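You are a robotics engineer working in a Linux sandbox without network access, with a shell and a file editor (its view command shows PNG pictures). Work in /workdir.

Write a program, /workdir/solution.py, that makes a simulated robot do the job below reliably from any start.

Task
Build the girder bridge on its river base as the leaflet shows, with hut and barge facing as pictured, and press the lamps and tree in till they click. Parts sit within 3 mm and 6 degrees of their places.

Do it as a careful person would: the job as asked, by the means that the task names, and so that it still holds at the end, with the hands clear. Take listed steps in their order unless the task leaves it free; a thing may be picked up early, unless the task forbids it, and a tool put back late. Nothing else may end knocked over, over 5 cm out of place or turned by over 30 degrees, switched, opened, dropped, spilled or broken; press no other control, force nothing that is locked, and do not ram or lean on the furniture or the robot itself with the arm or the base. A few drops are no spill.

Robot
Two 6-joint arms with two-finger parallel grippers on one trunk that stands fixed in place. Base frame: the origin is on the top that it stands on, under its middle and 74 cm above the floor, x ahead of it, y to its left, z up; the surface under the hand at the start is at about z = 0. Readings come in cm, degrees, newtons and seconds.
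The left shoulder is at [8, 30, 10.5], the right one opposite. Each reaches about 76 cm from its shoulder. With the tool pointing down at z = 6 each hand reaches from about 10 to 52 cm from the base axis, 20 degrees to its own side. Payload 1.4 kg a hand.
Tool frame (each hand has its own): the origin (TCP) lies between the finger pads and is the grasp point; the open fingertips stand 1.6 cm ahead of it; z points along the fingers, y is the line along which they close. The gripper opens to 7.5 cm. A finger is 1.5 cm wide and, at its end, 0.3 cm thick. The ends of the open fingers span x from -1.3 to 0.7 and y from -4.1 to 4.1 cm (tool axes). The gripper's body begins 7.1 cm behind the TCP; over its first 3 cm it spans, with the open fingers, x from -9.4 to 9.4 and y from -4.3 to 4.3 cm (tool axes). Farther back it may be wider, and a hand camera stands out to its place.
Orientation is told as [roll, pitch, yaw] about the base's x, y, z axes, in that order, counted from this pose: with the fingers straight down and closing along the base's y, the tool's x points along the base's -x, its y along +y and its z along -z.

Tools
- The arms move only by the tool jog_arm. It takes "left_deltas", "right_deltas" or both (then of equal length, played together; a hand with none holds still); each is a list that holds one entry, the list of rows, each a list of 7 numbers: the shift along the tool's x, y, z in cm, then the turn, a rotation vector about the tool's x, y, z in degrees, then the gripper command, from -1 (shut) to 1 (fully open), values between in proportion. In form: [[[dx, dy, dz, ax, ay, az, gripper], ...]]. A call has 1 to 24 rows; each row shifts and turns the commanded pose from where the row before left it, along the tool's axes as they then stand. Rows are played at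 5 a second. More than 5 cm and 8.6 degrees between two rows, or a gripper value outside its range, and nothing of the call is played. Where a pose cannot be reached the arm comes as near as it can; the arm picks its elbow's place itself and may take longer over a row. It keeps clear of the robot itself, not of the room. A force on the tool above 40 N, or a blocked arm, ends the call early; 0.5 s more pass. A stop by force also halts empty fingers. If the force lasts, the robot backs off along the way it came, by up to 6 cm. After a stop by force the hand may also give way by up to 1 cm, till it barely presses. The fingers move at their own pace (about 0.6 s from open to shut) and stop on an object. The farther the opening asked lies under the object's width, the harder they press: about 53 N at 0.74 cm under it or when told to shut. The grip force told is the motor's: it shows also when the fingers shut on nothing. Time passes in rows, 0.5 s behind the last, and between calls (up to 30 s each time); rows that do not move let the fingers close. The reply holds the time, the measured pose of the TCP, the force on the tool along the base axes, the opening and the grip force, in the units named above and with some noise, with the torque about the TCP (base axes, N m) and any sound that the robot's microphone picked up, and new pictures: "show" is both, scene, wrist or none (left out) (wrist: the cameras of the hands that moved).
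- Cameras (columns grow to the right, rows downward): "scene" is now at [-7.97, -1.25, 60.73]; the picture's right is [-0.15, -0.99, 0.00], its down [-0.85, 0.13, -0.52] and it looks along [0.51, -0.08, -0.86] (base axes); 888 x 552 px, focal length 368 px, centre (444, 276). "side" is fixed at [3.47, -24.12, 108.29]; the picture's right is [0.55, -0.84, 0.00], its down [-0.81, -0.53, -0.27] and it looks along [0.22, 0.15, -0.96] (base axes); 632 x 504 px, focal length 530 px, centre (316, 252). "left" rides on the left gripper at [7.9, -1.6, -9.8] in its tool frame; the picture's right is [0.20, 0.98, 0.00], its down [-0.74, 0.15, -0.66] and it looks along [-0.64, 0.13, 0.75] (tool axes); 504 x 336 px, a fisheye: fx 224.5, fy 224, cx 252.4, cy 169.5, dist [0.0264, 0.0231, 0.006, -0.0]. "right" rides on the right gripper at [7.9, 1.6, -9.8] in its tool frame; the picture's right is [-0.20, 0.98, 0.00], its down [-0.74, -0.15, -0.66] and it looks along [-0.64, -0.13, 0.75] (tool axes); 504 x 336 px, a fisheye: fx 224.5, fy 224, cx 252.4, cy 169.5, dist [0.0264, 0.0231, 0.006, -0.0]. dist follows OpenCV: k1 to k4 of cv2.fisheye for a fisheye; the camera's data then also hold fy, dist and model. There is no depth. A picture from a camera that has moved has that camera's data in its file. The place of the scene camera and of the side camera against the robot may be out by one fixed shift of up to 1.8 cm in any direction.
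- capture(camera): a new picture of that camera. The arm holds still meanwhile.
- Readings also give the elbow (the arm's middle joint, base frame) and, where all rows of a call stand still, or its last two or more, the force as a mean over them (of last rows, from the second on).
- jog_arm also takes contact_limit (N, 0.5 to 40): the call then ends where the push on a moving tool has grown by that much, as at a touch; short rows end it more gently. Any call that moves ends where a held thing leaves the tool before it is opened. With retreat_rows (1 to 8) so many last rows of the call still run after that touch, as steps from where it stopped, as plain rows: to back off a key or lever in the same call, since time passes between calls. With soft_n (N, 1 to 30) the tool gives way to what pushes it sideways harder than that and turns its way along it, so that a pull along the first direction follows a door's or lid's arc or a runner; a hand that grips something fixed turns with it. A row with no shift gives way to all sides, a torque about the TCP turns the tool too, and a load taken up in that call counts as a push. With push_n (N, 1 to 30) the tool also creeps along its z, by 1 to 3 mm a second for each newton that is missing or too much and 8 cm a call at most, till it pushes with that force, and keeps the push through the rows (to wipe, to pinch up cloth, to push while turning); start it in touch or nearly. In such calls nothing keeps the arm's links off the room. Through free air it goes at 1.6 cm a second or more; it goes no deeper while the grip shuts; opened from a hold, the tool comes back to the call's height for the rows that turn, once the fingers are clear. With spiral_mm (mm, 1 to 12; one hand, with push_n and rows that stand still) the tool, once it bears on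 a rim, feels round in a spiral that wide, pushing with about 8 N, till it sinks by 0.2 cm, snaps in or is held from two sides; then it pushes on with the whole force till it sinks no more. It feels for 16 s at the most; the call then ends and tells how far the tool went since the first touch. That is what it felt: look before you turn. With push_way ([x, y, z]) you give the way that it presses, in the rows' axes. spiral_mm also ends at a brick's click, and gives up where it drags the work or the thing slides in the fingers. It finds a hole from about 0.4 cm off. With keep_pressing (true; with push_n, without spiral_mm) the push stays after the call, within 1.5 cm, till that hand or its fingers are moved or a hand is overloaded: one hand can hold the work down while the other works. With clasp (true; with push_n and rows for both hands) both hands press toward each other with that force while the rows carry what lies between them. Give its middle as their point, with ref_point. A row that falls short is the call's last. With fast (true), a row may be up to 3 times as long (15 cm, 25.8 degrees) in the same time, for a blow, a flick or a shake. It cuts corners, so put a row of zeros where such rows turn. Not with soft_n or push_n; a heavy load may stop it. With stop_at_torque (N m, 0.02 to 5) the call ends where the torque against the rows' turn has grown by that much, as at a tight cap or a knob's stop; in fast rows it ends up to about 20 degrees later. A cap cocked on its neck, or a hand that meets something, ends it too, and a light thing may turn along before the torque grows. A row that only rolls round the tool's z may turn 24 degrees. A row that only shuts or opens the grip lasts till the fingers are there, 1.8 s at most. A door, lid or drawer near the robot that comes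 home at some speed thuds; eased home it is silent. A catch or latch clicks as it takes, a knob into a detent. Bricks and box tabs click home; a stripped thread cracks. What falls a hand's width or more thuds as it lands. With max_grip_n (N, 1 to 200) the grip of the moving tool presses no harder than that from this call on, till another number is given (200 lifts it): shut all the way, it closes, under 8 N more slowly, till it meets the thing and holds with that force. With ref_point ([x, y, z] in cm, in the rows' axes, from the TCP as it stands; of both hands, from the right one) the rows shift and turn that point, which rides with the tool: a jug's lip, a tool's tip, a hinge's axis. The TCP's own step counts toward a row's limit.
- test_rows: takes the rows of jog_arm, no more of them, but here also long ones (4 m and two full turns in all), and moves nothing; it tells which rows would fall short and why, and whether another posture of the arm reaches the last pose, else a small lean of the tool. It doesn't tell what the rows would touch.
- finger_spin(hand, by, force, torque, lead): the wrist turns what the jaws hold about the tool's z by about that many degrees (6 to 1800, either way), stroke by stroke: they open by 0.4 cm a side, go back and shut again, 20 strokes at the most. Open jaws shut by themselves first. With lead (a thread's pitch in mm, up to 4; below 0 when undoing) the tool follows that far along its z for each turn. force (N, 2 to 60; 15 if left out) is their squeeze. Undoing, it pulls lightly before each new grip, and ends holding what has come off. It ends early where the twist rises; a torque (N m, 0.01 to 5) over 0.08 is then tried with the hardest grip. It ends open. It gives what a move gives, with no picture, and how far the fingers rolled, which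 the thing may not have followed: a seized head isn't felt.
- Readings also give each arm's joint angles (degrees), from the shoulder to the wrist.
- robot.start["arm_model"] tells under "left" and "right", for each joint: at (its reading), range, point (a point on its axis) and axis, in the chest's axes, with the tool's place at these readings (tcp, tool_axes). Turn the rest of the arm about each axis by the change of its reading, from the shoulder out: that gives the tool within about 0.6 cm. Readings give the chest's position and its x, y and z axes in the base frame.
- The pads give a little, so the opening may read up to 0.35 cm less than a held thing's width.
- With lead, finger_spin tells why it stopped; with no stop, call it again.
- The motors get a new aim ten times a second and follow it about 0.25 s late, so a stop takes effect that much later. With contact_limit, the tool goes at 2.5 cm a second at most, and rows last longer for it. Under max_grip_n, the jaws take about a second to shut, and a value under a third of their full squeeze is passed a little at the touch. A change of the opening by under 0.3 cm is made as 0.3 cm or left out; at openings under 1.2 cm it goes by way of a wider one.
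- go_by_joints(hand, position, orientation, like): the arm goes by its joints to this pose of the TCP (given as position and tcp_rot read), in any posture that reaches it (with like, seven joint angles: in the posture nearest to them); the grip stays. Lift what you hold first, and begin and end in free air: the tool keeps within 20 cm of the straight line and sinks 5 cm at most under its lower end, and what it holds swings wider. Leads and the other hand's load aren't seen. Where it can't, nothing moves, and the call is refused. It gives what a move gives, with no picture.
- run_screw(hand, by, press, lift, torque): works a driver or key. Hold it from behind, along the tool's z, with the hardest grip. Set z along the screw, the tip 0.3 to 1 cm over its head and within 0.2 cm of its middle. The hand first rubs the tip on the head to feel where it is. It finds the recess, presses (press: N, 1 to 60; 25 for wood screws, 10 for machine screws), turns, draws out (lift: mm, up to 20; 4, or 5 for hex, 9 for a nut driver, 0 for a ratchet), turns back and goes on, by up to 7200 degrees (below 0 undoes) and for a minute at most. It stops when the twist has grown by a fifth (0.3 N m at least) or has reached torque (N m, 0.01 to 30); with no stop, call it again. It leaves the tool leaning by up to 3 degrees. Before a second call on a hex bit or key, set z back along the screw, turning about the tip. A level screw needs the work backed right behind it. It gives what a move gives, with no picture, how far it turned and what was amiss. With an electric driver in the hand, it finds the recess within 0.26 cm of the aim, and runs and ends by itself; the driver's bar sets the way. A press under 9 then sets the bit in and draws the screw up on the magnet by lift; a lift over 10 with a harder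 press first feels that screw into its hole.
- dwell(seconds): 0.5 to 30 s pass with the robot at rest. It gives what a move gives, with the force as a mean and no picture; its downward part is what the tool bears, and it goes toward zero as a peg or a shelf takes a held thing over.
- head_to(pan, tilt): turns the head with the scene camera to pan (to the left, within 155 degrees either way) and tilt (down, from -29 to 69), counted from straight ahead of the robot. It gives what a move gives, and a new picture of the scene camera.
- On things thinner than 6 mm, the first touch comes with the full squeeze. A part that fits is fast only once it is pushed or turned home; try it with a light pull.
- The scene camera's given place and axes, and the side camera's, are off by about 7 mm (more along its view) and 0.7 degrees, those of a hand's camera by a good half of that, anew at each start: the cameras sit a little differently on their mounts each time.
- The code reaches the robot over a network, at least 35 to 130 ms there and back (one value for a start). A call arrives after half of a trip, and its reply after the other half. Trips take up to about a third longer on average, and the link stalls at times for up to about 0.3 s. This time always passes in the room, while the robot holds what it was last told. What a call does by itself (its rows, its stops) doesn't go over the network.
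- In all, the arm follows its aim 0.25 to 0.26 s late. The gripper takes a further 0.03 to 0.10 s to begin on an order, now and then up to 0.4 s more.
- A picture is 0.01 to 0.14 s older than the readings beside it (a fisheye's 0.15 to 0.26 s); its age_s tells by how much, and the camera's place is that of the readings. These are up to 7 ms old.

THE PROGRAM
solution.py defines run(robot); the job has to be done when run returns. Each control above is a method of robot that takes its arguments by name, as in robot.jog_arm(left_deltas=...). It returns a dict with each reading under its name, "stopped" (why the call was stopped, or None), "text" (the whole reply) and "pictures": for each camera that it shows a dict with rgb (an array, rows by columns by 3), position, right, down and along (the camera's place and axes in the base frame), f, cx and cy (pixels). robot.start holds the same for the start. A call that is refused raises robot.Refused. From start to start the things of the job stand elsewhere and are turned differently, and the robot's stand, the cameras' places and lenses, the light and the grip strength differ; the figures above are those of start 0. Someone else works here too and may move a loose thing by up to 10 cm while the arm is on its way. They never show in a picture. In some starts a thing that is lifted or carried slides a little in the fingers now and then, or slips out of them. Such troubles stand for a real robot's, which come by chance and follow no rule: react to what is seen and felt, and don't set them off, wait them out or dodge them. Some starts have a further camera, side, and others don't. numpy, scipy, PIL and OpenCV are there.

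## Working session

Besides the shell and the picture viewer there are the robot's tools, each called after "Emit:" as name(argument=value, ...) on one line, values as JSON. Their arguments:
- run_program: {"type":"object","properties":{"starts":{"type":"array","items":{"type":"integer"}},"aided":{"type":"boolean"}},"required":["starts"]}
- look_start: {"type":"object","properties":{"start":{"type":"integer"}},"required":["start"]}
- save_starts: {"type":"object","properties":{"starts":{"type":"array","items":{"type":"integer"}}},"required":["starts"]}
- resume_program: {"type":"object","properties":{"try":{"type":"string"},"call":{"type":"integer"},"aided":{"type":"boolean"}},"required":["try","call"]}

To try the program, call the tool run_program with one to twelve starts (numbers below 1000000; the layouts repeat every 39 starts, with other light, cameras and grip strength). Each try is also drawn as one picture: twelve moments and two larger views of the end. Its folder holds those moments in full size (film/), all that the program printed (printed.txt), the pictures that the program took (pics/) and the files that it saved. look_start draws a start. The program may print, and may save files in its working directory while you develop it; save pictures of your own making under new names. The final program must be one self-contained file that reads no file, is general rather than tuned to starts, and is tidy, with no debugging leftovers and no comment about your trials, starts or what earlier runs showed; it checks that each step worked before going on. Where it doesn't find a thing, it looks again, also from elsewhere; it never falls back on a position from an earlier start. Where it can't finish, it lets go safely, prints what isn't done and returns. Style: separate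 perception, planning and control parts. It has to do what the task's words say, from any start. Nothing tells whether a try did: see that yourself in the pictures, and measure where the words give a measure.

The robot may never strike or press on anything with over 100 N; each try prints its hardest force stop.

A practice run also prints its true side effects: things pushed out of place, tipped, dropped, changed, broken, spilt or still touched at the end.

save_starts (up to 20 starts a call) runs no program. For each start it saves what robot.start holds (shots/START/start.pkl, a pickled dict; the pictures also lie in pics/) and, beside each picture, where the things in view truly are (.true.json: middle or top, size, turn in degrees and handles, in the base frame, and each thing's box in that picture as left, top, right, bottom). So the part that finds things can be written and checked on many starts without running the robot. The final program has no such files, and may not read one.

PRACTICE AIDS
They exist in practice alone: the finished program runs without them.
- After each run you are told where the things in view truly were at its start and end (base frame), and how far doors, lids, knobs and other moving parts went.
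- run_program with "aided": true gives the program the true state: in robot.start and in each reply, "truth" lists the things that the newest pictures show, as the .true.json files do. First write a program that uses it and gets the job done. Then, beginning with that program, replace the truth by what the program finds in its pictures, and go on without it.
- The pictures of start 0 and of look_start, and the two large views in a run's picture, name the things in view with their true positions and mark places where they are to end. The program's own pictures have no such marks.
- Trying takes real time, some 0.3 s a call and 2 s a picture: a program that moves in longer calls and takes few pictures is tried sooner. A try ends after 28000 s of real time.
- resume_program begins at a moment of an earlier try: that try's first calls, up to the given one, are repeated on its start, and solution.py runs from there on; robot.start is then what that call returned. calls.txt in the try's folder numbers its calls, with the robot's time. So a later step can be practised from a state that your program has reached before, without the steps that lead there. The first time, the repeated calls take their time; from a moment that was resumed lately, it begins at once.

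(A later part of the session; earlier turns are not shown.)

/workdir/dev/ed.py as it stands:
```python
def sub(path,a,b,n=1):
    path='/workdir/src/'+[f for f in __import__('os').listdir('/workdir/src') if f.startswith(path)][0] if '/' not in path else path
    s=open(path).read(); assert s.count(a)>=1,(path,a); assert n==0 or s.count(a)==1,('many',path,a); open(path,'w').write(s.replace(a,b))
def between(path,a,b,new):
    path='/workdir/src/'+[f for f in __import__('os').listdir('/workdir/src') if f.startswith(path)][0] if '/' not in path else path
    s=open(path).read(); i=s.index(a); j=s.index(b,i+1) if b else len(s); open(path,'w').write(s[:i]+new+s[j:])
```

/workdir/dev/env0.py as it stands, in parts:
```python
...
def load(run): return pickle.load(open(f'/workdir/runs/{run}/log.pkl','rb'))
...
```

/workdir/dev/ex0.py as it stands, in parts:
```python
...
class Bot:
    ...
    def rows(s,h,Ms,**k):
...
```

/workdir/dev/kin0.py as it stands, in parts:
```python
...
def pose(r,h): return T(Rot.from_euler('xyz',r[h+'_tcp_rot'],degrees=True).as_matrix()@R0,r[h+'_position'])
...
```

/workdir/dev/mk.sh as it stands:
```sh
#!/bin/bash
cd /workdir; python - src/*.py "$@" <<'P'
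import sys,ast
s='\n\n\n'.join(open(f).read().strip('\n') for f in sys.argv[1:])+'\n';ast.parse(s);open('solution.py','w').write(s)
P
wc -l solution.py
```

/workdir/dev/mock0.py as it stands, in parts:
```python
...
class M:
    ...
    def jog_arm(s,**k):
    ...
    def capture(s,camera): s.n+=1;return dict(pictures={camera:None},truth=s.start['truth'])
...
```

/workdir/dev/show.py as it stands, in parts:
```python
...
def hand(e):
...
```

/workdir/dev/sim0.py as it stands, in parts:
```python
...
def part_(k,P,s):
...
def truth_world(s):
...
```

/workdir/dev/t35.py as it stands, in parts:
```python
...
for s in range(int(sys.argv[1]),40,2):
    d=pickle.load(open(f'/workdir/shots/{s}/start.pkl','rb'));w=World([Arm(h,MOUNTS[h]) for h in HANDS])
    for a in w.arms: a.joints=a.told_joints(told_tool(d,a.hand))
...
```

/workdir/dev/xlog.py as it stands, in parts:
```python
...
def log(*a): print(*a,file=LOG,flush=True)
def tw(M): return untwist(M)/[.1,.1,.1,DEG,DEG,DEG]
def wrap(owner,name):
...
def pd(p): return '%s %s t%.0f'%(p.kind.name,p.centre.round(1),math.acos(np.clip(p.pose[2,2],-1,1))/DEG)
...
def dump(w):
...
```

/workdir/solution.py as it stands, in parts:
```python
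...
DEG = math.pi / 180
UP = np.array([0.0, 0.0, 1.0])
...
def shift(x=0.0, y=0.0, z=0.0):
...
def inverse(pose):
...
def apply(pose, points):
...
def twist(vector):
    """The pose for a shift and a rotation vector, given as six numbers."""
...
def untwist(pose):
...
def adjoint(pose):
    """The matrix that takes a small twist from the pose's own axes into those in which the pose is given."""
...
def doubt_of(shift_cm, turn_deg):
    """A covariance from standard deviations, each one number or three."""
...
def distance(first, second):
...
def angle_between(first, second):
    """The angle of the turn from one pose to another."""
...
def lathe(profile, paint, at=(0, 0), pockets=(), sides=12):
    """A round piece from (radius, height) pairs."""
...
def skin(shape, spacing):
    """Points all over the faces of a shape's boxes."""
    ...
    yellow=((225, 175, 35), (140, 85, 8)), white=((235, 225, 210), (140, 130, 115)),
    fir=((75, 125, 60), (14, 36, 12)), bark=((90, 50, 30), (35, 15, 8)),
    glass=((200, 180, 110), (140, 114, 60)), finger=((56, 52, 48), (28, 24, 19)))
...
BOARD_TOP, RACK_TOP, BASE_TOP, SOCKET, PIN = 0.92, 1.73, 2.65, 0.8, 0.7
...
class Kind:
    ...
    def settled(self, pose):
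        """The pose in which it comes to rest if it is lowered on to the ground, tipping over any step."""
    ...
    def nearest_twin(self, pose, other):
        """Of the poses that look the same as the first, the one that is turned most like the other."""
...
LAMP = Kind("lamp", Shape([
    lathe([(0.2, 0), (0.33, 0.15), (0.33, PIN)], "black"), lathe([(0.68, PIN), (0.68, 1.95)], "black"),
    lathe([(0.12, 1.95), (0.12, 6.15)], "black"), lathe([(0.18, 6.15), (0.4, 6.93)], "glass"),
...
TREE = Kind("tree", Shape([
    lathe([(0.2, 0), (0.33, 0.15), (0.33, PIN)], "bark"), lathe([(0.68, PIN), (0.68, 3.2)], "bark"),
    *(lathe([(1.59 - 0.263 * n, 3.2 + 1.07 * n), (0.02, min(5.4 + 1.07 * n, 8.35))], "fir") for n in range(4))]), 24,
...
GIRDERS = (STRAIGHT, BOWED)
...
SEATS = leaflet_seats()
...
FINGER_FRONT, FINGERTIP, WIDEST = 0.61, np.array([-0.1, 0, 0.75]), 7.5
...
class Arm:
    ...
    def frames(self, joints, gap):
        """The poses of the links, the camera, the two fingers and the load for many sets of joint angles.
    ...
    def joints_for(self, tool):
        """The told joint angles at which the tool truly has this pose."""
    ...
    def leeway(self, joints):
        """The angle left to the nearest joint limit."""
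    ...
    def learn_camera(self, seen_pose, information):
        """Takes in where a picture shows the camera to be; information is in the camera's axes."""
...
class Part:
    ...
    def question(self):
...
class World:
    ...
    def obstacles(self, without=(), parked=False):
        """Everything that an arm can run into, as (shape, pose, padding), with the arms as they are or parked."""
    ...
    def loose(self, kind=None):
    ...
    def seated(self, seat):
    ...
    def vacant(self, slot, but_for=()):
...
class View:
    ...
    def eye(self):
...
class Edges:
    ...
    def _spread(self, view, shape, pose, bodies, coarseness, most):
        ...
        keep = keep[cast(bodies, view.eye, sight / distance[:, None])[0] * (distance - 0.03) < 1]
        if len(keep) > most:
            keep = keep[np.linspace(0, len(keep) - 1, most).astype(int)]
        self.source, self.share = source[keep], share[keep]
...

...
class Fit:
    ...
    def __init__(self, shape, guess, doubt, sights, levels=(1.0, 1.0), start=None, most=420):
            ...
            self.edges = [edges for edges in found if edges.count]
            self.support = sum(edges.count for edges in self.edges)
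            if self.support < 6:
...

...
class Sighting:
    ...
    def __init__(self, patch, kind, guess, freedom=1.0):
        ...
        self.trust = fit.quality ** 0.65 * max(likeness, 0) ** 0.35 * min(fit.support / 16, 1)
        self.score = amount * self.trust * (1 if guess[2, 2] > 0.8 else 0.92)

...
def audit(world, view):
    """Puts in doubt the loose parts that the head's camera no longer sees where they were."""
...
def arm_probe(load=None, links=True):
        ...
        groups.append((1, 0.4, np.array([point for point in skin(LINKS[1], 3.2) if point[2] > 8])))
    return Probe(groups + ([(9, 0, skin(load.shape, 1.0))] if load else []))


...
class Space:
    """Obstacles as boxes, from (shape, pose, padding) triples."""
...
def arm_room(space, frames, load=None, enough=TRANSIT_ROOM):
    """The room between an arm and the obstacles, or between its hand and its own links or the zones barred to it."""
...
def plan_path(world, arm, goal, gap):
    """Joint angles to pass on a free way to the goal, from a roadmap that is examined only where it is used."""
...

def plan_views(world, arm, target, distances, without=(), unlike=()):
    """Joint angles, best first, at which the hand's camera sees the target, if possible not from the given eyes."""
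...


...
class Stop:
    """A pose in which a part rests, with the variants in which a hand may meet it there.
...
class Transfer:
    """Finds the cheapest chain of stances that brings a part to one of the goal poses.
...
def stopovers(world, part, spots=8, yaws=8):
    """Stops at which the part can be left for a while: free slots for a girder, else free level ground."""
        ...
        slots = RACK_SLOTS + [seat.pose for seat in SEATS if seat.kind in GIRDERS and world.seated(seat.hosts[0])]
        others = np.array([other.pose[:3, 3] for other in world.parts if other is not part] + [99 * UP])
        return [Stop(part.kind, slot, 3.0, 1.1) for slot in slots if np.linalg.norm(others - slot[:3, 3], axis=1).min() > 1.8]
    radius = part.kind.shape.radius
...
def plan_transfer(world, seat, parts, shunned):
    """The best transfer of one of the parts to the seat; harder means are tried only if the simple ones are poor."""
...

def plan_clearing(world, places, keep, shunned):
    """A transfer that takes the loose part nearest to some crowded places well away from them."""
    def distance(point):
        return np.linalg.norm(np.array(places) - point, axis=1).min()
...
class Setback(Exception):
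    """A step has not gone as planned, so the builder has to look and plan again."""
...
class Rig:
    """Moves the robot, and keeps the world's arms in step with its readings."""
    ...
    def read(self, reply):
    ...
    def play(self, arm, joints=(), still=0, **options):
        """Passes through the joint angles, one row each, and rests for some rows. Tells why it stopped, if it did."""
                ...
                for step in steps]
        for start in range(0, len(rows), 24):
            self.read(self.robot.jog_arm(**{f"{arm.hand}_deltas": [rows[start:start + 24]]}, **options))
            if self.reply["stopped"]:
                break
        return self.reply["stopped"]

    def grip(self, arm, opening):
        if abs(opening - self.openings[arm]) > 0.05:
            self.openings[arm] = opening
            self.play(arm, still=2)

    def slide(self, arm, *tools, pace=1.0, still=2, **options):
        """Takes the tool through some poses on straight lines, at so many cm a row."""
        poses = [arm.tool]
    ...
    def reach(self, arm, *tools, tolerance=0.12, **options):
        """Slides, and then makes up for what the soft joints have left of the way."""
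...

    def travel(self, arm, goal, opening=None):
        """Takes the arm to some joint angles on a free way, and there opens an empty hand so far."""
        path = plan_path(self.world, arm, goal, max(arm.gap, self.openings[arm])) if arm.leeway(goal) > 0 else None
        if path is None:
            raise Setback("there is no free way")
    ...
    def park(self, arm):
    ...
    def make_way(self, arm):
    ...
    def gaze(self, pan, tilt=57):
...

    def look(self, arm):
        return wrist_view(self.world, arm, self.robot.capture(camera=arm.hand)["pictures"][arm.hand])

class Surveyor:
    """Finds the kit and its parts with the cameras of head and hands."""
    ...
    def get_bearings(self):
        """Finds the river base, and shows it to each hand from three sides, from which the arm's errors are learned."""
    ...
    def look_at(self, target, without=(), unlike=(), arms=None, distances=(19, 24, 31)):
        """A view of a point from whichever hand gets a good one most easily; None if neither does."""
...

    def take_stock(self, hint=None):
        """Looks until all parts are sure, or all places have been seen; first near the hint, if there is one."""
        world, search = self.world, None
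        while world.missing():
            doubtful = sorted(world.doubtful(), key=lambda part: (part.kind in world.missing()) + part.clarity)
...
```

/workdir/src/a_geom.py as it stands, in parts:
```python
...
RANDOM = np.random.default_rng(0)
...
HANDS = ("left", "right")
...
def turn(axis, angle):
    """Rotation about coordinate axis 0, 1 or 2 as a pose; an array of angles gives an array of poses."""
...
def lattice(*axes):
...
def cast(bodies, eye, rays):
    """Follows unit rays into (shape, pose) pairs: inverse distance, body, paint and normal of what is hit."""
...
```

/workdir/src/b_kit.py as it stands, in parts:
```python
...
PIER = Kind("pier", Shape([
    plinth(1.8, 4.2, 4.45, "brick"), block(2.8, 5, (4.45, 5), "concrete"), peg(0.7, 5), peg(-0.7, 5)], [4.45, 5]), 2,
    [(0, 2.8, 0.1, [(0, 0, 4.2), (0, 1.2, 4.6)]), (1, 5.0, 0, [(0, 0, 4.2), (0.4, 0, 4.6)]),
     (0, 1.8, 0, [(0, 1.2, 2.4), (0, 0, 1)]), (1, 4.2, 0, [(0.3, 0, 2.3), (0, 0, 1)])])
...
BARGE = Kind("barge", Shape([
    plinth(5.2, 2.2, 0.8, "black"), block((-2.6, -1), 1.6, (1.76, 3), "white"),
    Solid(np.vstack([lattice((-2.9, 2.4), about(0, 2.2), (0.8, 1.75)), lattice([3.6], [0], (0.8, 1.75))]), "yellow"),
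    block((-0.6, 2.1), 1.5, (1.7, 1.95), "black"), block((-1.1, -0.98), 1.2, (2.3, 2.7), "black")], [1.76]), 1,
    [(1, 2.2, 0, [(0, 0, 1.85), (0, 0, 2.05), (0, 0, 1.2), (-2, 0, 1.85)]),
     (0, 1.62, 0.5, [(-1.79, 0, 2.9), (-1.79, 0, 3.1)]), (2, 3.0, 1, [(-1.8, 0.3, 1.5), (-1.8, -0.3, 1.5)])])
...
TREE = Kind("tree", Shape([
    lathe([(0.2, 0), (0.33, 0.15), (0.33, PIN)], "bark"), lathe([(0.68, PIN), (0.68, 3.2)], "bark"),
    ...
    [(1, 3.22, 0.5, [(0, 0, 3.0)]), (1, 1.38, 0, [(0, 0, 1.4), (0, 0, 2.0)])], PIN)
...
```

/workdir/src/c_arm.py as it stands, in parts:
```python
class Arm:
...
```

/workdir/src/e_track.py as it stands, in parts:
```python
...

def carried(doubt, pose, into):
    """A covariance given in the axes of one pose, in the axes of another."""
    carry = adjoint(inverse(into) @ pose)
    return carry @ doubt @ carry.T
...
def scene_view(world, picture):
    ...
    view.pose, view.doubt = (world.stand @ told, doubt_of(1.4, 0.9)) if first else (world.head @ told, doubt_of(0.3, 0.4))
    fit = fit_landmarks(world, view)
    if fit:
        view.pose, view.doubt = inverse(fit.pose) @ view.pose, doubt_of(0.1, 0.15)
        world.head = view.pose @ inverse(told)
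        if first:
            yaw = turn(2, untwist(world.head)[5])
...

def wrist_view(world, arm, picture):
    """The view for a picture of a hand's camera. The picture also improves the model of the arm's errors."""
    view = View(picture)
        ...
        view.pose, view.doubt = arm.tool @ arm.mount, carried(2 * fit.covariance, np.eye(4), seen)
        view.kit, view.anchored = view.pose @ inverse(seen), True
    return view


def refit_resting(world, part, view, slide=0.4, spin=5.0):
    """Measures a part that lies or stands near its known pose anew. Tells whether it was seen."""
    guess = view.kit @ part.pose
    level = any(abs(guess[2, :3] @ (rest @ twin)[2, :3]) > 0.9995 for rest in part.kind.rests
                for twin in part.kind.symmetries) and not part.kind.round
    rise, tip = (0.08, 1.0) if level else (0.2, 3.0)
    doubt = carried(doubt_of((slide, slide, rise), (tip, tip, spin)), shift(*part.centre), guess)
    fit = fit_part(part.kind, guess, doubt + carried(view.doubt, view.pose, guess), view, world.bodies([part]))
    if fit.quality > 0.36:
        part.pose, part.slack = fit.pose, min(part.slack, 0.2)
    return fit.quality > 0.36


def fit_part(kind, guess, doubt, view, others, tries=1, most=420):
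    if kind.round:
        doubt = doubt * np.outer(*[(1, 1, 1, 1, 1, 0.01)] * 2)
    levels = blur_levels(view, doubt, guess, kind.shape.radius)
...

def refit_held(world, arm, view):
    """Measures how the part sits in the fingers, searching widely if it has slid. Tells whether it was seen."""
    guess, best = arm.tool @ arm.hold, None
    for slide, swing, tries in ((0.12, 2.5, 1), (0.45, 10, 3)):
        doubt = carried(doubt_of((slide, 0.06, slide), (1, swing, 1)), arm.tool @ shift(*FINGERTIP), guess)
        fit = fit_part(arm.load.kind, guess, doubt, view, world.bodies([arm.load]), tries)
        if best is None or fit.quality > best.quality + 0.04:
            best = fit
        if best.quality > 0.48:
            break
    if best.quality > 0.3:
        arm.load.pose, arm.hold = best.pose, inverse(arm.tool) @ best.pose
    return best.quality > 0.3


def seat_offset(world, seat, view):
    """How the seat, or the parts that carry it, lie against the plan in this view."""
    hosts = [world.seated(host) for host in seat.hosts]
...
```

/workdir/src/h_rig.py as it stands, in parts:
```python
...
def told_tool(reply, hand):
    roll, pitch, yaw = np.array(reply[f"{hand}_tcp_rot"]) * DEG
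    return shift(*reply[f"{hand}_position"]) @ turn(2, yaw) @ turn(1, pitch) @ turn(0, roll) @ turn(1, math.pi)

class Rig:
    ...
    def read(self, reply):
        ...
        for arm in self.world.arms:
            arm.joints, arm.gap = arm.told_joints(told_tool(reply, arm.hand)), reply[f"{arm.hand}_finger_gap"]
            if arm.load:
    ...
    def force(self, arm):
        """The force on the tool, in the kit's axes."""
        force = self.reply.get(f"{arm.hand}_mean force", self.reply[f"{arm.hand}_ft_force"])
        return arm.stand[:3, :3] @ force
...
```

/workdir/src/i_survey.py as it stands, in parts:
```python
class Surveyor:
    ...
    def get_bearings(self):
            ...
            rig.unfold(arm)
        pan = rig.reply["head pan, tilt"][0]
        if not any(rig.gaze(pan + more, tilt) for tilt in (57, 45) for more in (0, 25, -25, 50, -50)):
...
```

View /workdir/v/a.png

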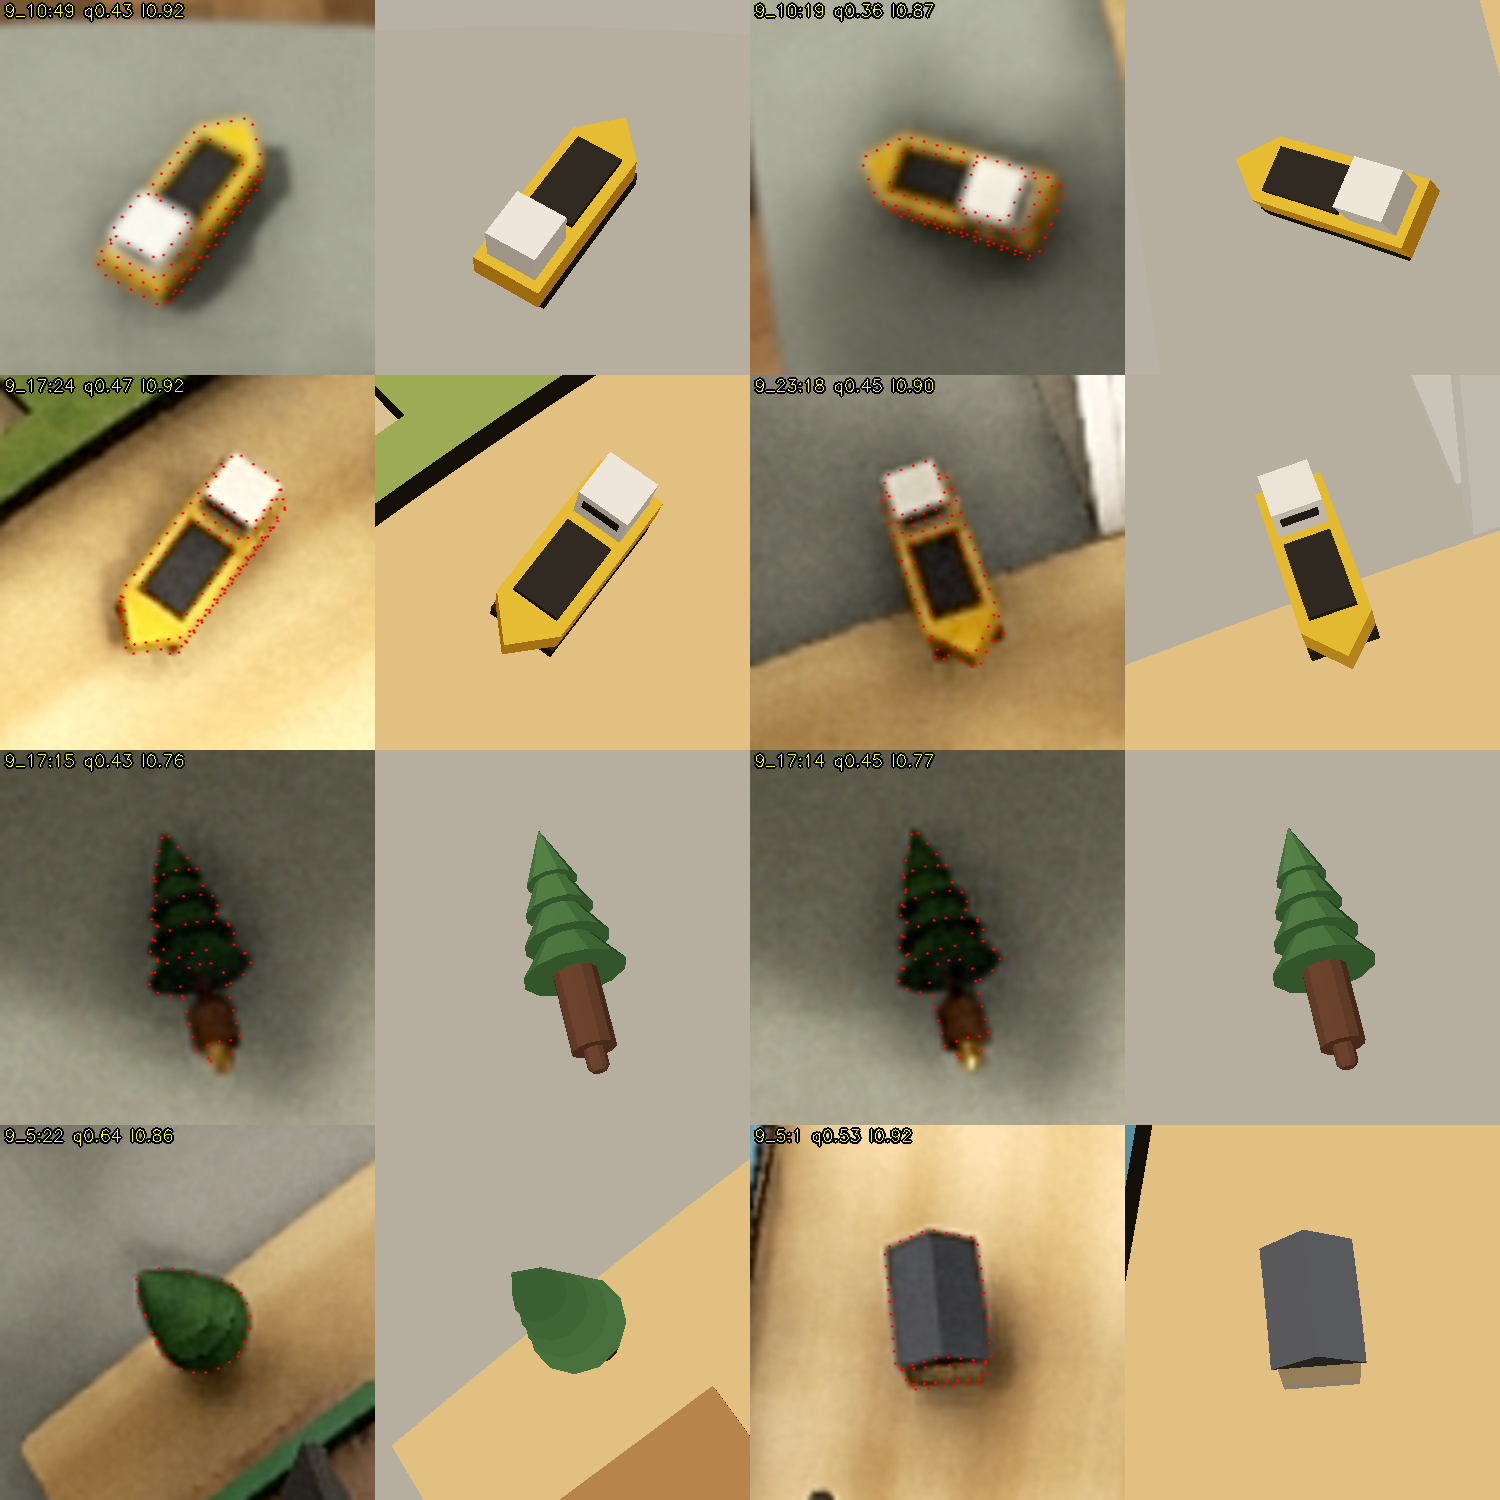

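```bash
cd /workdir/dev && python - <<'E'
from ed import *
sub('b_kit','lathe([(0.2, 0), (0.33, 0.15), (0.33, PIN)], "bark")','lathe([(0.2, 0), (0.33, 0.15), (0.33, PIN)], "brass")')
sub('b_kit','lathe([(0.2, 0), (0.33, 0.15), (0.33, PIN)], "black")','lathe([(0.2, 0), (0.33, 0.15), (0.33, PIN)], "brass")')
sub('b_kit','fir=((75, 125, 60), (14, 36, 12)), bark=((90, 50, 30), (35, 15, 8))','fir=((55, 100, 45), (8, 24, 8)), bark=((80, 44, 22), (30, 12, 5))')
sub('d_','''        if len(keep) > most:
''','''        self.thinning = max(len(keep) / most, 1)
        if len(keep) > most:
''')
sub('d_','self.support = sum(edges.count for edges in self.edges)','self.support = sum(edges.count * edges.thinning for edges in self.edges)')
sub('f_','self.score = amount * self.trust * (1','self.score = amount * self.trust * fit.support ** 0.2 * (1')
# tracking
sub('e_','''def wrist_view(world, arm, picture):
    """The view for a picture of a hand's camera. The picture also improves the model of the arm's errors."""''','''def wrist_view(world, arm, picture, bent=False):
    """The view for a picture of a hand's camera. Unless a push bends the arm, it improves the model of its errors."""''')
sub('e_','''    fit = fit_landmarks(world, view)
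    if fit:
        seen = inverse(fit.pose) @ view.pose
        arm.learn_camera(seen, adjoint(seen).T @ fit.information @ adjoint(seen))
''','''    view.doubt = view.doubt + bent * doubt_of(0.12, 0.6)
    fit = fit_landmarks(world, view)
    if fit:
        seen = inverse(fit.pose) @ view.pose
        if not bent:
            arm.learn_camera(seen, adjoint(seen).T @ fit.information @ adjoint(seen))
''')
sub('e_','''        view.kit, view.anchored = view.pose @ inverse(seen), True
''','''        view.kit, view.anchored = view.pose @ inverse(seen), True
        if arm.load:
            arm.load.pose = arm.tool @ arm.hold
''')
between('e_','def refit_resting(','def fit_part(','''def refit_resting(world, part, view, slide=0.4, spin=5.0):
    """Measures anew a part that rests near its known pose, or is in the other hand. Tells whether it was seen."""
    guess, holder = view.kit @ part.pose, world.holder(part)
    level = any(abs(guess[2, :3] @ (rest @ twin)[2, :3]) > 0.998 for rest in part.kind.rests
                for twin in part.kind.symmetries)
    rise, tip = (slide, spin) if holder else (0.1, 1.5) if level else (0.2, 3.0)
    doubt = carried(doubt_of((slide, slide, rise), (tip, tip, spin)), shift(*part.centre), guess)
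    fit = fit_part(part.kind, guess, doubt + carried(view.doubt, view.pose, guess), view, world.bodies([part]), 2)
    if fit.quality > SEEN:
        part.pose, part.slack = fit.pose, min(part.slack, 0.2)
        if holder:
            holder.hold = inverse(holder.tool) @ fit.pose
    return fit.quality > SEEN


''')
between('e_','def refit_held(','def seat_offset(','''def refit_held(world, arm, view):
    """Measures how the part sits in the fingers. Tells whether it was seen.

    It is taken to have slid only if that suits the picture clearly better.
    """
    guess, bodies, best = arm.tool @ arm.hold, world.bodies([arm.load]), None
    for slide, swing, tries, margin in ((0.1, 2, 1, 0), (0.4, 9, 2, 0.06), (1.0, 22, 6, 0.1)):
        if best is None or best.quality < arm.load.clarity - margin:
            doubt = carried(doubt_of((slide, 0.05, slide), (1, swing, 1)), arm.tool @ shift(*FINGERTIP), guess)
            fit = fit_part(arm.load.kind, guess, doubt, view, bodies, tries)
            best = fit if best is None or fit.quality > best.quality + margin else best
    if best.quality > 0.28:
        arm.load.pose, arm.load.clarity, arm.hold = best.pose, max(best.quality, 0.46), inverse(arm.tool) @ best.pose
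    return best.quality > 0.28


''')
sub('e_','''

def carried(''','''
SEEN = 0.33


def carried(''')
sub('g_','[(9, 0, skin(load.shape, 1.0))]','[(9, 1.2, skin(load.shape, 1.0))]')
sub('g_','''def plan_views(''','''def headroom(world, arm, tool):
    """The pose up to 3 cm above a tool pose at which a loaded arm begins or ends its travel."""
    tools = np.array([shift(z=rise) @ tool for rise in range(4)])
    joints = arm.joints_for(tools)
    room = arm_room(Space(world.obstacles([arm, arm.load])), arm.frames(np.nan_to_num(joints), arm.gap))
    fine = (arm.leeway(joints) > 2 * DEG) & (room > min(room[0], 0.8) - 0.05)
    return tools[np.cumprod(fine[1:]).sum()]


def plan_views(''')
sub('g_','''def plan_clearing(''','''def plan_setting_aside(world, part, shunned, away_from=()):
    """A transfer of a part to any free place that is well away from some points; None if there is none."""
    goals = [stop for stop in stopovers(world, part, 12) if all(distance(stop.rests[0, :3, 3], point) > 19 for point in away_from)]
    transfer = goals and Transfer(world, part, goals, (), part.kind not in GIRDERS, False, shunned)
    return transfer if transfer and transfer.chain else None


def plan_clearing(''')
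between('g_','    def distance(point):',None,'''    for part in sorted(world.loose(), key=lambda other: distance(places, other.centre).min()):
        if part not in keep and distance(places, part.centre).min() < 17 and part.kind not in GIRDERS:
            transfer = plan_setting_aside(world, part, shunned, places)
            if transfer:
                return transfer
    return None
''')
sub('g_','''        others = np.array([other.pose[:3, 3] for other in world.parts if other is not part] + [99 * UP])
        return [Stop(part.kind, slot, 3.0, 1.1) for slot in slots if np.linalg.norm(others - slot[:3, 3], axis=1).min() > 1.8]''','''        return [Stop(part.kind, slot, 3.0, 1.1) for slot in slots if world.vacant(slot, [part])]''')
sub('h_','''    def look(self, arm):
        return wrist_view(self.world, arm, self.robot.capture(camera=arm.hand)["pictures"][arm.hand])''','''    def look(self, arm, bent=False):
        return wrist_view(self.world, arm, self.robot.capture(camera=arm.hand)["pictures"][arm.hand], bent)''')
between('h_','        for start in range(0, len(rows), 24):','    def grip(','''        for start in range(0, len(rows), 24):
            try:
                self.read(self.robot.jog_arm(**{f"{arm.hand}_deltas": [rows[start:start + 24]]}, **options))
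            except self.robot.Refused as refusal:
                raise Setback(str(refusal)) from refusal
            if arm.load and arm.gap < 0.12:
                raise Setback(f"the {arm.load.kind.name} has left the fingers")
            trouble = self.reply["stopped"] or ("out of reach" if "out of reach" in self.reply["text"] else None)
            if trouble:
                return trouble
        return None

''')
open('/workdir/src/j_hand.py','w').write('''def misfit(kind, pose, target):
    """How far a part's foot is beside its place, and how far its lowest and highest corner are above it."""
    foot = kind.shape.points[kind.shape.points[:, 2] < 0.01]
    offsets = apply(kind.nearest_twin(pose, target), foot) - apply(target, foot)
    return np.abs(offsets[:, :2]).max(), offsets[:, 2].min(), offsets[:, 2].max()


class Handler:
    """Takes parts up and puts them down, and checks each move in the picture of the hand's camera."""

    DITHER = [(0, 0), (0, 0), (0.16, 0.16), (-0.16, -0.16), (0.16, -0.16), (-0.16, 0.16)]

    def __init__(self, rig):
        self.rig, self.world = rig, rig.world

    def take(self, part, stance, giving=None):
        """Grips a part and lifts it, or, with the stance of a giving arm, takes it over in the air."""
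        rig, arm = self.rig, stance.arm
        part.pose = part.kind.nearest_twin(part.pose, stance.rest)
        if not giving:
            rig.make_way(arm)
        rig.travel(arm, arm.joints_for(shift(*stance.away) @ stance.tool), stance.gap)
        above = arm.tool
        try:
            self.close_on(part, stance)
        except Setback:
            rig.grip(arm, stance.gap)
            rig.slide(arm, above)
            if not giving:
                part.question()
            raise
        if giving:
            self.let_go(giving)
        kept = untwist(inverse(part.pose @ stance.reach) @ arm.tool) * (1, 0, 1, 0, 1, 0)
        arm.load, arm.hold, part.clarity = part, inverse(stance.grasp @ twist(kept)), 0.55
        if giving:
            rig.park(giving.arm)
        elif rig.slide(arm, shift(z=1) @ arm.tool, headroom(self.world, arm, shift(z=part.kind.lift) @ arm.tool), pace=0.7):
            raise Setback(f"the {part.kind.name} does not come up")
        self.check_hold(arm)

    def close_on(self, part, stance):
        rig, arm = self.rig, stance.arm
        for slide, spin in ((0.45, 5), (0.2, 2)):
            if not refit_resting(self.world, part, rig.look(arm), slide, spin):
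                raise Setback(f"the {part.kind.name} is not where it was")
            tool = part.pose @ stance.reach
            if slide > 0.3:
                trouble = rig.reach(arm, shift(*0.8 * stance.away) @ tool, tool, pace=0.8, tolerance=0.3)
            else:
                trouble = distance(arm.tool[:3, 3], tool[:3, 3]) > 0.17 and rig.reach(arm, tool, tolerance=0.17)
            if trouble:
                raise Setback(trouble)
        rig.grip(arm, 0)
        if not -0.45 < arm.gap - stance.width < 0.3:
            raise Setback(f"the fingers have not closed well on the {part.kind.name}")

    def check_hold(self, arm, bent=False):
        view = self.rig.look(arm, bent)
        if not refit_held(self.world, arm, view):
            raise Setback(f"the {arm.load.kind.name} is not clearly seen in the hand")
        return view

    def carry(self, stance, rise):
        """Brings the load to where it is to be left, or so far above that. Gives the pose in which it is to be left."""
        rig, arm = self.rig, stance.arm
        wanted = stance.tool @ inverse(stance.grasp)

        def require_planned_grasp():
            slid = stance.grasp @ arm.hold
            tip = apply(stance.grasp, FINGERTIP)
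            if distance(apply(slid, tip), tip) > 0.55 or angle_between(slid, np.eye(4)) > 8 * DEG:
                raise Setback(f"the {arm.load.kind.name} has slid in the fingers")

        require_planned_grasp()
        rig.make_way(arm)
        tool = shift(z=rise) @ wanted @ inverse(arm.hold)
        rig.travel(arm, arm.joints_for(headroom(self.world, arm, tool) if rise else tool))
        self.check_hold(arm)
        require_planned_grasp()
        return wanted

    def put(self, stance, seat=None):
        """Leaves the load on the ground, in a slot or in its seat."""
        rig, arm = self.rig, stance.arm
        part = arm.load
        wanted = self.carry(stance, part.kind.lift)
        above = arm.tool
        place = seat or next((other for other in SEATS if distance(other.pose[:3, 3], wanted[:3, 3]) < 0.5), None)
        try:
            if place or (part.kind in GIRDERS and wanted[2, 2] > 0.9):
                self.insert(arm, wanted, place)
            else:
                tool = wanted @ inverse(arm.hold)
                rig.slide(arm, shift(z=0.8) @ tool, still=0)
                rig.slide(arm, shift(z=-0.15) @ tool, pace=0.25)
        except Setback:
            if arm.gap > 0.12:
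                rig.slide(arm, shift(z=1) @ arm.tool, above)
            raise
        self.let_go(stance)
        part.pose, part.clarity = stance.rest, 0.0
        return rig.look(arm)

    def let_go(self, stance):
        stance.arm.load = None
        self.rig.grip(stance.arm, stance.gap)
        self.rig.slide(stance.arm, shift(*stance.away) @ stance.arm.tool, pace=0.7)

    def insert(self, arm, wanted, seat):
        """Lines the load up over its socket and pushes it home. If it lands on the rim, it is lifted for another try."""
        rig, part = self.rig, arm.load
        kind = part.kind

        def measure(bent=False):
            view = self.check_hold(arm, bent)
            target = (seat_offset(self.world, seat, view) if seat else view.kit) @ wanted
            return kind.nearest_twin(target, part.pose) if kind.round else target

        def tool_at(height, aside=(0, 0)):
            return shift(*aside, height) @ target @ inverse(arm.hold)

        target, hover = wanted, kind.lift - 0.8
        rig.slide(arm, tool_at(hover + 0.4), still=0)
        for aside in self.DITHER:
            for _ in range(4):
                rig.slide(arm, tool_at(hover, aside), pace=0.4)
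                target = measure()
                if misfit(kind, part.pose, shift(*aside) @ target)[0] < 0.11:
                    break
            for depth in (0.15, 0.3, 0.4):
                if kind.round:
                    rig.slide(arm, tool_at(0.4, aside), pace=0.25)
                    if rig.press(arm):
                        return
                else:
                    rig.slide(arm, tool_at(-depth, aside), pace=0.25)
                target, aside = measure(True), (0, 0)
                beside, lowest, highest = misfit(kind, part.pose, target)
                if beside < 0.25 and highest < 0.28 and not kind.round:
                    if highest > 0.1:
                        rig.slide(arm, shift(z=-0.2) @ arm.tool, pace=0.15, still=0)
                    return
                if lowest > 0.5 or kind.round:
                    break
            rig.slide(arm, shift(z=hover - lowest) @ arm.tool, pace=0.4, still=0)
        raise Setback(f"the {kind.name} does not go in")
''')
sub('h_','''    def travel(self, arm, goal, opening=None):
        """Takes the arm to some joint angles on a free way, and there opens an empty hand so far."""
        path = plan_path(self.world, arm, goal, max(arm.gap, self.openings[arm])) if arm.leeway(goal) > 0 else None
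''','''    def press(self, arm):
        """Presses the load straight down, feeling for its hole. Tells whether it clicked."""
        self.play(arm, still=10, push_n=28, spiral_mm=3, push_way=(-arm.tool[2, :3]).tolist())
        return "click" in self.reply["text"]

    def travel(self, arm, goal, opening=None):
        """Takes the arm to some joint angles on a free way. An empty hand arrives with the given opening."""
        if opening and opening < arm.gap and not arm.load:
            self.grip(arm, opening)
        path = plan_path(self.world, arm, goal, arm.gap) if arm.leeway(goal) > 0 else None
''')
open('/workdir/src/k_build.py','w').write('''class Builder:
    """Fills the seats in the leaflet's order, and goes on from whatever a setback has left."""

    TRIES_PER_SEAT = 14

    def __init__(self, robot):
        self.rig = Rig(robot)
        self.world, self.surveyor, self.handler = self.rig.world, Surveyor(self.rig), Handler(self.rig)
        self.shunned, self.tries = [], dict.fromkeys(SEATS, 0)

    def build(self):
        self.surveyor.get_bearings()
        while seat := self.next_seat():
            self.tries[seat] += 1
            try:
                self.fill(seat)
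            except Setback as setback:
                print(f"{seat.name}: {setback}")

    def next_seat(self):
        return next((seat for seat in SEATS if not self.world.seated(seat) and self.tries[seat] < self.TRIES_PER_SEAT
                     and all(self.world.seated(host) for host in seat.hosts)), None)

    def held_part(self):
        """The part that a hand still holds, if any. One that has left the fingers is put in doubt."""
        for arm in self.world.arms:
            if arm.load:
                part, arm.load = arm.load, None
                self.rig.play(arm, still=2)
                if arm.gap > 0.12:
                    arm.load = part
                    refit_held(self.world, arm, self.rig.look(arm))
                    return part
                part.pose = part.kind.settled(part.pose)
                part.question()
        return None

    def fill(self, seat):
        world, held = self.world, self.held_part()
        if not held:
            self.surveyor.update()
        parts = world.loose(seat.kind) if not held else [held] * (held.kind is seat.kind)
        transfer = plan_transfer(world, seat, parts, self.shunned)
        if transfer:
            return self.execute(transfer, seat)
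        if held:
            transfer = plan_setting_aside(world, held, self.shunned)
        elif parts:
            transfer = plan_clearing(world, [seat.pose[:3, 3], *(part.centre for part in parts)], parts, self.shunned)
        if not transfer:
            self.tries[seat] += 4
            raise Setback("there is no way to bring the part there" if parts else "the part is not to be found")
        return self.execute(transfer, None)

    def execute(self, transfer, seat):
        part, giving = transfer.part, None
        for number, stance in enumerate(transfer.chain):
            try:
                if number % 2 == 0:
                    if stance:
                        self.handler.take(part, stance, giving)
                    giving = None
                elif stance.in_air:
                    self.handler.carry(stance, 0)
                    giving = stance
                else:
                    final = seat if stance is transfer.chain[-1] else None
                    self.confirm(part, final, self.handler.put(stance, final))
            except Setback:
                self.shunned.append((stance.arm, stance.tool))
                raise

    def confirm(self, part, seat, view):
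        """Checks that a part that has been let go rests where it should."""
        if seat:
            if not (is_seated(self.world, part, seat, view) or self.surveyor.inspect(part, seat)):
                part.question()
                raise Setback("it does not sit in its place")
            part.pose, part.seat, part.slack = seat.pose, seat, 0.05
        elif not refit_resting(self.world, part, view):
            part.question()
            raise Setback("it does not rest where it was put down")

    def withdraw(self):
        self.rig.make_way(None)


def run(robot):
    builder = Builder(robot)
    try:
        builder.build()
        builder.withdraw()
    except Setback as setback:
        print(f"Stopped: {setback}")
    undone = [seat.name for seat in SEATS if not builder.world.seated(seat)]
    print("Not done: " + ", ".join(undone) if undone else "The bridge is built.")
''')
sub('i_','''    def take_stock(self, hint=None):
        """Looks until all parts are sure, or all places have been seen; first near the hint, if there is one."""
        world, search = self.world, None
''','''    def update(self):
        """Sees whether the loose parts are still where they were, and finds those that are not."""
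        if self.world.loose():
            audit(self.world, self.rig.gaze(self.pan))
        self.take_stock()

    def inspect(self, part, seat):
        """Whether close looks from up to two sides show a part in its seat."""
        eyes = []
        for _ in range(2):
            view = self.look_at(apply(seat.pose, seat.kind.shape.centre), [part], eyes, nearest=17)
            if view and is_seated(self.world, part, seat, view):
                return True
            eyes += [view.eye] if view else []
        return False

    def take_stock(self):
        """Looks until all parts are sure, or all places have been seen."""
        world, search, hint = self.world, None, None
''')
s=open('/workdir/src/j_hand.py').read();i=s.index('class Handler');open('/workdir/src/j_hand.py','w').write(s[i:])
e=open('/workdir/src/e_track.py').read().rstrip('\n')
open('/workdir/src/e_track.py','w').write(e+'\n\n\n'+s[:i]+'''def is_seated(world, part, seat, view):
    """Whether a view shows a part to sit in its seat."""
    target = seat_offset(world, seat, view) @ seat.pose
    fit = fit_part(part.kind, target, doubt_of(0.2, 3), view, world.bodies([part]), 2)
    centre = part.kind.shape.centre
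    return (fit.quality > SEEN and distance(apply(fit.pose, centre), apply(target, centre)) < 0.28
            and angle_between(part.kind.nearest_twin(fit.pose, target), target) < 6 * DEG)
''')
E
cat >> xlog.py <<'E'
@wrap(None,'misfit')
def _(old,k,P,T): r=old(k,P,T);log('  misfit',np.array(r)*10,(P-T)[:3,3]*10,tw(inverse(T)@k.nearest_twin(P,T))[3:]);return r
@wrap(None,'is_seated')
def _(old,w,p,s,v): r=old(w,p,s,v);log('  SEATED' if r else '  UNSEATED',s.name);return r
@wrap(Builder,'execute')
def _(old,self,T,seat):
    log('PLAN',seat and seat.name,pd(T.part),'%.1f'%T.cost,*['%s%s(t%.0f w%.1f)'%(s.arm.hand[0],'*'*s.in_air,math.degrees(math.acos(-s.tool[2,2]*.999999)),s.width) if s else 'held' for s in T.chain],'t=%.0f'%self.rig.reply['time_s']);return old(self,T,seat)
@wrap(Builder,'__init__')
def _(old,self,r): old(self,r);STATE['b']=self
_print=print
def print(*a,**k):
    if 'file' in k or not ':' in str(a[0]) or str(a[0]).startswith(('Not','Stop')): _print(*a,**k)
@wrap(None,'run')
def _(old,robot):
    try: old(robot)
    except Exception: log(traceback.format_exc());print('EXC')
    dump(STATE['b'].world)
E
./mk.sh dev/xlog.py; python -m pyflakes ../solution.py 2>/dev/null | head
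```

```text
2380 solution.py
```

```bash
cd /workdir/dev && cat > mock.py <<'E'
"""kinematic mock: python mock.py layout [drop_call ...]"""
from sim0 import *
import os
s=int(sys.argv[1]);os.makedirs(f'/workdir/runs/000_start{s}',exist_ok=True);os.chdir(f'/workdir/runs/000_start{s}')
exec(compile(open('/workdir/dev/xlog.py').read(),'/workdir/dev/xlog.py','exec'))
class Mock:
    class Refused(Exception): pass
    def __init__(m):
        m.d=d=pickle.load(open(f'/workdir/shots/{s}/start.pkl','rb'));m.w=w=truth_world(s);m.t=0;m.n=0;m.start=d
        for k,xy in((BARGE,(6,25.5)),(TREE,(15,29))): w.parts.append(part_(k,k.settled(shift(*xy)),0))
        for a in w.arms: a.joints=a.told_joints(told_tool(d,a.hand));a.told_mount=inverse(told_tool(d,a.hand))@View(d['pictures'][a.hand]).pose
    def reply(m,text=''):
        r=dict(stopped=None,text=text,time_s=m.t);r['head pan, tilt']=m.d['head pan, tilt']
        for a in m.w.arms:
            T=a.told_tool(a.joints);R=T@turn(1,math.pi);h=a.hand
            r.update({h+'_position':T[:3,3],h+'_tcp_rot':np.degrees([math.atan2(R[2,1],R[2,2]),-math.asin(R[2,0]),math.atan2(R[1,0],R[0,0])]),h+'_finger_gap':a.gap,h+'_ft_force':np.zeros(3)})
        return r
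    def pic(m,name,told,true):
        p=dict(m.d['pictures'][name]);p.update(right=told[:3,0],down=told[:3,1],along=told[:3,2],position=told[:3,3]);v=View(p);v.pose=true
        px=np.stack(np.meshgrid(*map(np.arange,v.size)),-1).astype(float);_,o,pa,no=cast(m.w.bodies(),v.eye,v.rays(px).reshape(-1,3))
        p['rgb']=cv2.GaussianBlur(shade(pa,no[:,2]).reshape(*px.shape[:2],3).astype(np.uint8),(0,0),.9);return {name:p}
    def capture(m,camera):
        a=m.w.arms[HANDS.index(camera)];return dict(pictures=m.pic(camera,a.told_tool(a.joints)@a.told_mount,a.tool@a.mount))
    def head_to(m,pan,tilt):
        T=shift(-8,0,60)@turn(2,(pan-90)*DEG)@turn(0,(-90-tilt)*DEG);return dict(m.reply(),pictures=m.pic('scene',T,m.w.stand@T))
    def jog_arm(m,left_deltas=None,right_deltas=None,fast=False,push_n=0,**o):
        a=m.w.arms[left_deltas is None];T=a.told_tool(a.joints);rows=(left_deltas or right_deltas)[0];m.t+=.2*len(rows)+.6;b=m.w.arms[left_deltas is not None]
        for r in rows:
            if np.linalg.norm(r[:3])>5*(1+2*fast) or np.linalg.norm(r[3:6])>8.6*(1+2*fast) or abs(r[6])>1: raise m.Refused('row %s'%r)
            T=T@twist(np.array(r[:6])*[1,1,1,DEG,DEG,DEG])
        if push_n: T=shift(z=-.4)@T
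        a.joints=a.told_joints(T);assert a.leeway(a.joints)>-.03;g=3.75*(r[6]+1)
        if a.load:
            a.load.pose=a.tool@a.hold;m.n+=fast
            if fast and str(m.n) in sys.argv[2:]: p=a.load;p.pose=p.kind.settled(shift(-14,RANDOM.uniform(-20,20))@turn(2,1.)@p.kind.rests[0]);a.load=None;a.gap=0;log('DROP');return m.reply()
            if g>a.gap: a.load=None;a.gap=g
        else:
            if g<.1<a.gap:
                tip=apply(a.tool,FINGERTIP);p=min(m.w.parts,key=lambda p:distance(apply(p.pose,skin(p.kind.shape,.5)),tip).min());G,W,_=grasps_of(p.kind)
                X=(p.pose@p.kind.symmetries)[:,None]@G;i=(distance(X[...,:3,3],a.tool[:3,3])+3*angle_between(X,a.tool)).argmin();g=W[i%len(G)]-.1;a.load=p;a.hold=inverse(G[i%len(G)])
            a.gap=g
        return m.reply('a click' if push_n else '')
m=Mock();run(m);print(m.t,time.process_time(),[(q.name,round(d,1)) for q in SEATS if (d:=min(distance(p.pose[:3,3],q.pose[:3,3]) for p in m.w.parts))>.3])
E
(timeout 550 python mock.py 0 & timeout 550 python mock.py 5 7 40; wait); grep -h "SETB\|DROP" ../runs/000_start{0,5}/log.txt | sort | uniq -c; tail -n 12 ../runs/000_start{0,5}/log.txt | cut -c1-150
```

```text
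EXC
13.400000000000002 1.927539614 [('left footing', 17.1), ('right footing', 19.1), ('left abutment', 8.9), ('right abutment', 11.4), ('left pier', 17.3), ('right pier', 19.2), ('left deck', 16.7), ('middle deck', 18.9), ('right deck', 18.1), ('rear left straight girder', 16.5), ('front left straight girder', 17.4), ('rear right straight girder', 17.9), ('front right straight girder', 17.2), ('rear middle bowed girder', 21.1), ('front middle bowed girder', 16.9), ('barge', 10.2), ('hut', 11.0), ('left lamp', 12.2), ('right lamp', 14.0), ('tree', 8.4)]
EXC
14.8 2.179523306 [('left footing', 18.2), ('right footing', 19.0), ('left abutment', 8.9), ('right abutment', 10.7), ('left pier', 18.4), ('right pier', 19.2), ('left deck', 16.7), ('middle deck', 19.4), ('right deck', 18.5), ('rear left straight girder', 16.5), ('front left straight girder', 17.4), ('rear right straight girder', 18.4), ('front right straight girder', 19.1), ('rear middle bowed girder', 21.6), ('front middle bowed girder', 17.3), ('barge', 10.5), ('hut', 11.0), ('left lamp', 14.2), ('right lamp', 16.1), ('tree', 13.3)]
==> ../runs/000_start0/log.txt <==
            ~~~^^^^^^^^^^^^^^^^^^^^^^^^^^^^^^^^^^^^^^^^^^^^^^^^^^^^^^^^^^^^^^^^^^^^^^^^^^^^^
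                (5, 3, 1.7, 1, 1) if rough else (2, 1, 1), most=520) for _ in range(3 if rough else 1)]
                ^^^^^^^^^^^^^^^^^^^^^^^^^^^^^^^^^^^^^^^^^^^^^^^^^^^^
  File "/workdir/dev/xlog.py", line 10, in <lambda>
    new=lambda *a,**k:f(old,*a,**k)
                      ~^^^^^^^^^^^^
  File "/workdir/dev/xlog.py", line 34, in _
    log('      fit',n,'q%.2f n%d'%(self.quality,self.support),tw(inverse(guess)@self.pose));STATE['e']['fits'].append((n,self.pose,self.quality))
                                                                                            ~~~~~~~~~~^^^^^^^^
TypeError: 'NoneType' object is not subscriptable

cpu 2.179505922

==> ../runs/000_start5/log.txt <==
            ~~~^^^^^^^^^^^^^^^^^^^^^^^^^^^^^^^^^^^^^^^^^^^^^^^^^^^^^^^^^^^^^^^^^^^^^^^^^^^^^
                (5, 3, 1.7, 1, 1) if rough else (2, 1, 1), most=520) for _ in range(3 if rough else 1)]
                ^^^^^^^^^^^^^^^^^^^^^^^^^^^^^^^^^^^^^^^^^^^^^^^^^^^^
  File "/workdir/dev/xlog.py", line 10, in <lambda>
    new=lambda *a,**k:f(old,*a,**k)
                      ~^^^^^^^^^^^^
  File "/workdir/dev/xlog.py", line 34, in _
    log('      fit',n,'q%.2f n%d'%(self.quality,self.support),tw(inverse(guess)@self.pose));STATE['e']['fits'].append((n,self.pose,self.quality))
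                                                                                            ~~~~~~~~~~^^^^^^^^
TypeError: 'NoneType' object is not subscriptable

cpu 1.927485308
```

```bash
cd /workdir/dev && python - <<'E'
from ed import *
sub('/workdir/dev/mock.py',"'/workdir/dev/xlog.py','exec'))","'/workdir/dev/xlog.py','exec'),vars(sys.modules['env']));from env import run,log")
sub('/workdir/dev/mock.py',"[(q.name,round(d,1)) for q in SEATS if (d:=min(distance(p.pose[:3,3],q.pose[:3,3]) for p in m.w.parts))>.3])","[(q.name,round(d,1)) for q in SEATS if (d:=min(distance(p.pose[:3,3],q.pose[:3,3]) for p in m.w.parts))>.3][:3])")
sub('/workdir/dev/xlog.py',"log(traceback.format_exc());print('EXC')","t=[l for l in traceback.format_exc().split('\\n') if l.strip(' ~^')];log(*t,sep='\\n');print('EXC',*t[-3:],sep='\\n')")
E
(timeout 550 python mock.py 0 & timeout 550 python mock.py 5 7 40; wait); grep -h "SETB\|DROP" ../runs/000_start{0,5}/log.txt | sort | uniq -c
```

```text
Not done: right pier, middle deck, right deck, rear right straight girder, front right straight girder, rear middle bowed girder, front middle bowed girder
610.1999999999997 101.628616877 [('right pier', 2.0), ('middle deck', 7.5), ('right deck', 8.9)]
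The bridge is built.
936.7999999999994 125.112924749 [('rear left straight girder', 0.3), ('front left straight girder', 0.3), ('rear right straight girder', 0.4)]
      1   SETBACK the abutment has left the fingers
      1   SETBACK the hut has left the fingers
      3   SETBACK there is no way to bring the part there
      2 DROP
```

```bash
cd /workdir/dev && python - <<'E'
from sim0 import *
for s in range(39):
    w=truth_world(s)
    for p in w.parts:
        P=apply(inverse(w.stand)@p.pose,p.kind.shape.points);d=np.maximum(np.abs(np.c_[P[:,0]-6,np.abs(P[:,1])-30])-[4.3,11],0)
        if np.linalg.norm(d,axis=1).min()<2.5: print(s,p.kind.name,apply(inverse(w.stand),p.centre),round(math.degrees(math.atan2(p.pose[1,0],p.pose[0,0]))),np.linalg.norm(d,axis=1).min().round(1))
w=truth_world(0);p=[p for p in w.parts if p.kind is PIER and p.centre[0]<0][0];print(apply(inverse(w.stand)@p.pose,lattice((-1.4,1.4),(-2.5,2.5),[5])))
E
python t29.py | head -8
```

```text
0 pier [  9.3 -21.1   2.9] -78 0.0
4 pier [ 14.5 -36.5   2.9] -118 1.3
7 pier [ 14.5 -37.9   2.9] 66 1.3
8 deck [11.2   15.5    0.713] -114 0.5
8 deck [18.    37.7    1.315] 173 1.9
13 deck [12.6   43.3    0.713] -70 1.4
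14 pier [ 14.2 -34.7   2.9] -62 1.0
15 pier [ 12.6 -18.2   2.9] 46 1.4
17 deck [ 5.5   48.4    0.713] 69 1.3
18 pier [ 12.6   -43.8     1.212] 155 1.3
19 deck [ 9.6   10.4    0.713] 110 2.5
20 pier [ 14.6 -24.9   2.9] -168 2.4
22 pier [ 14.  -18.    2.9] 147 1.2
24 deck [18.2  25.5   1.32] 4 2.3
31 deck [ 9.1   14.7    0.713] 30 1.7
32 abutment [ 11.2  -18.3    4.35] -141 0.0
34 deck [17.8   15.7    1.298] 134 2.1
37 pier [ 12.4 -21.8   2.9] -10 0.3
37 deck [  9.7   -45.3     0.713] 106 0.0
[[  6.564 -20.25    5.   ]
 [ 11.454 -19.211   5.   ]
 [  7.146 -22.989   5.   ]
 [ 12.036 -21.95    5.   ]]
[ 4.481 11.109  6.419 -0.487  5.344  4.177 -5.294 -1.475] [-1.643 -0.949 -0.532  0.002  0.444  0.74   3.12 ]
1 0 1 [-0.472 -0.472 -0.472 -0.472 -0.472]
1 1 1 [0.051 0.051 0.051 0.051 0.051]
1 2 76 [-0.896 -0.464  0.021  0.49   0.996]
0 0 23 [-1.643 -0.934 -0.5    0.646  1.46 ]
0 1 62 [-1.045 -0.624  0.017  0.496  3.12 ]
0 2 88 [-0.364 -0.241  0.021  0.334  0.74 ]
-1.6 False [  8.   2. -11.] [ 2.2 -1.1  7.2]
```

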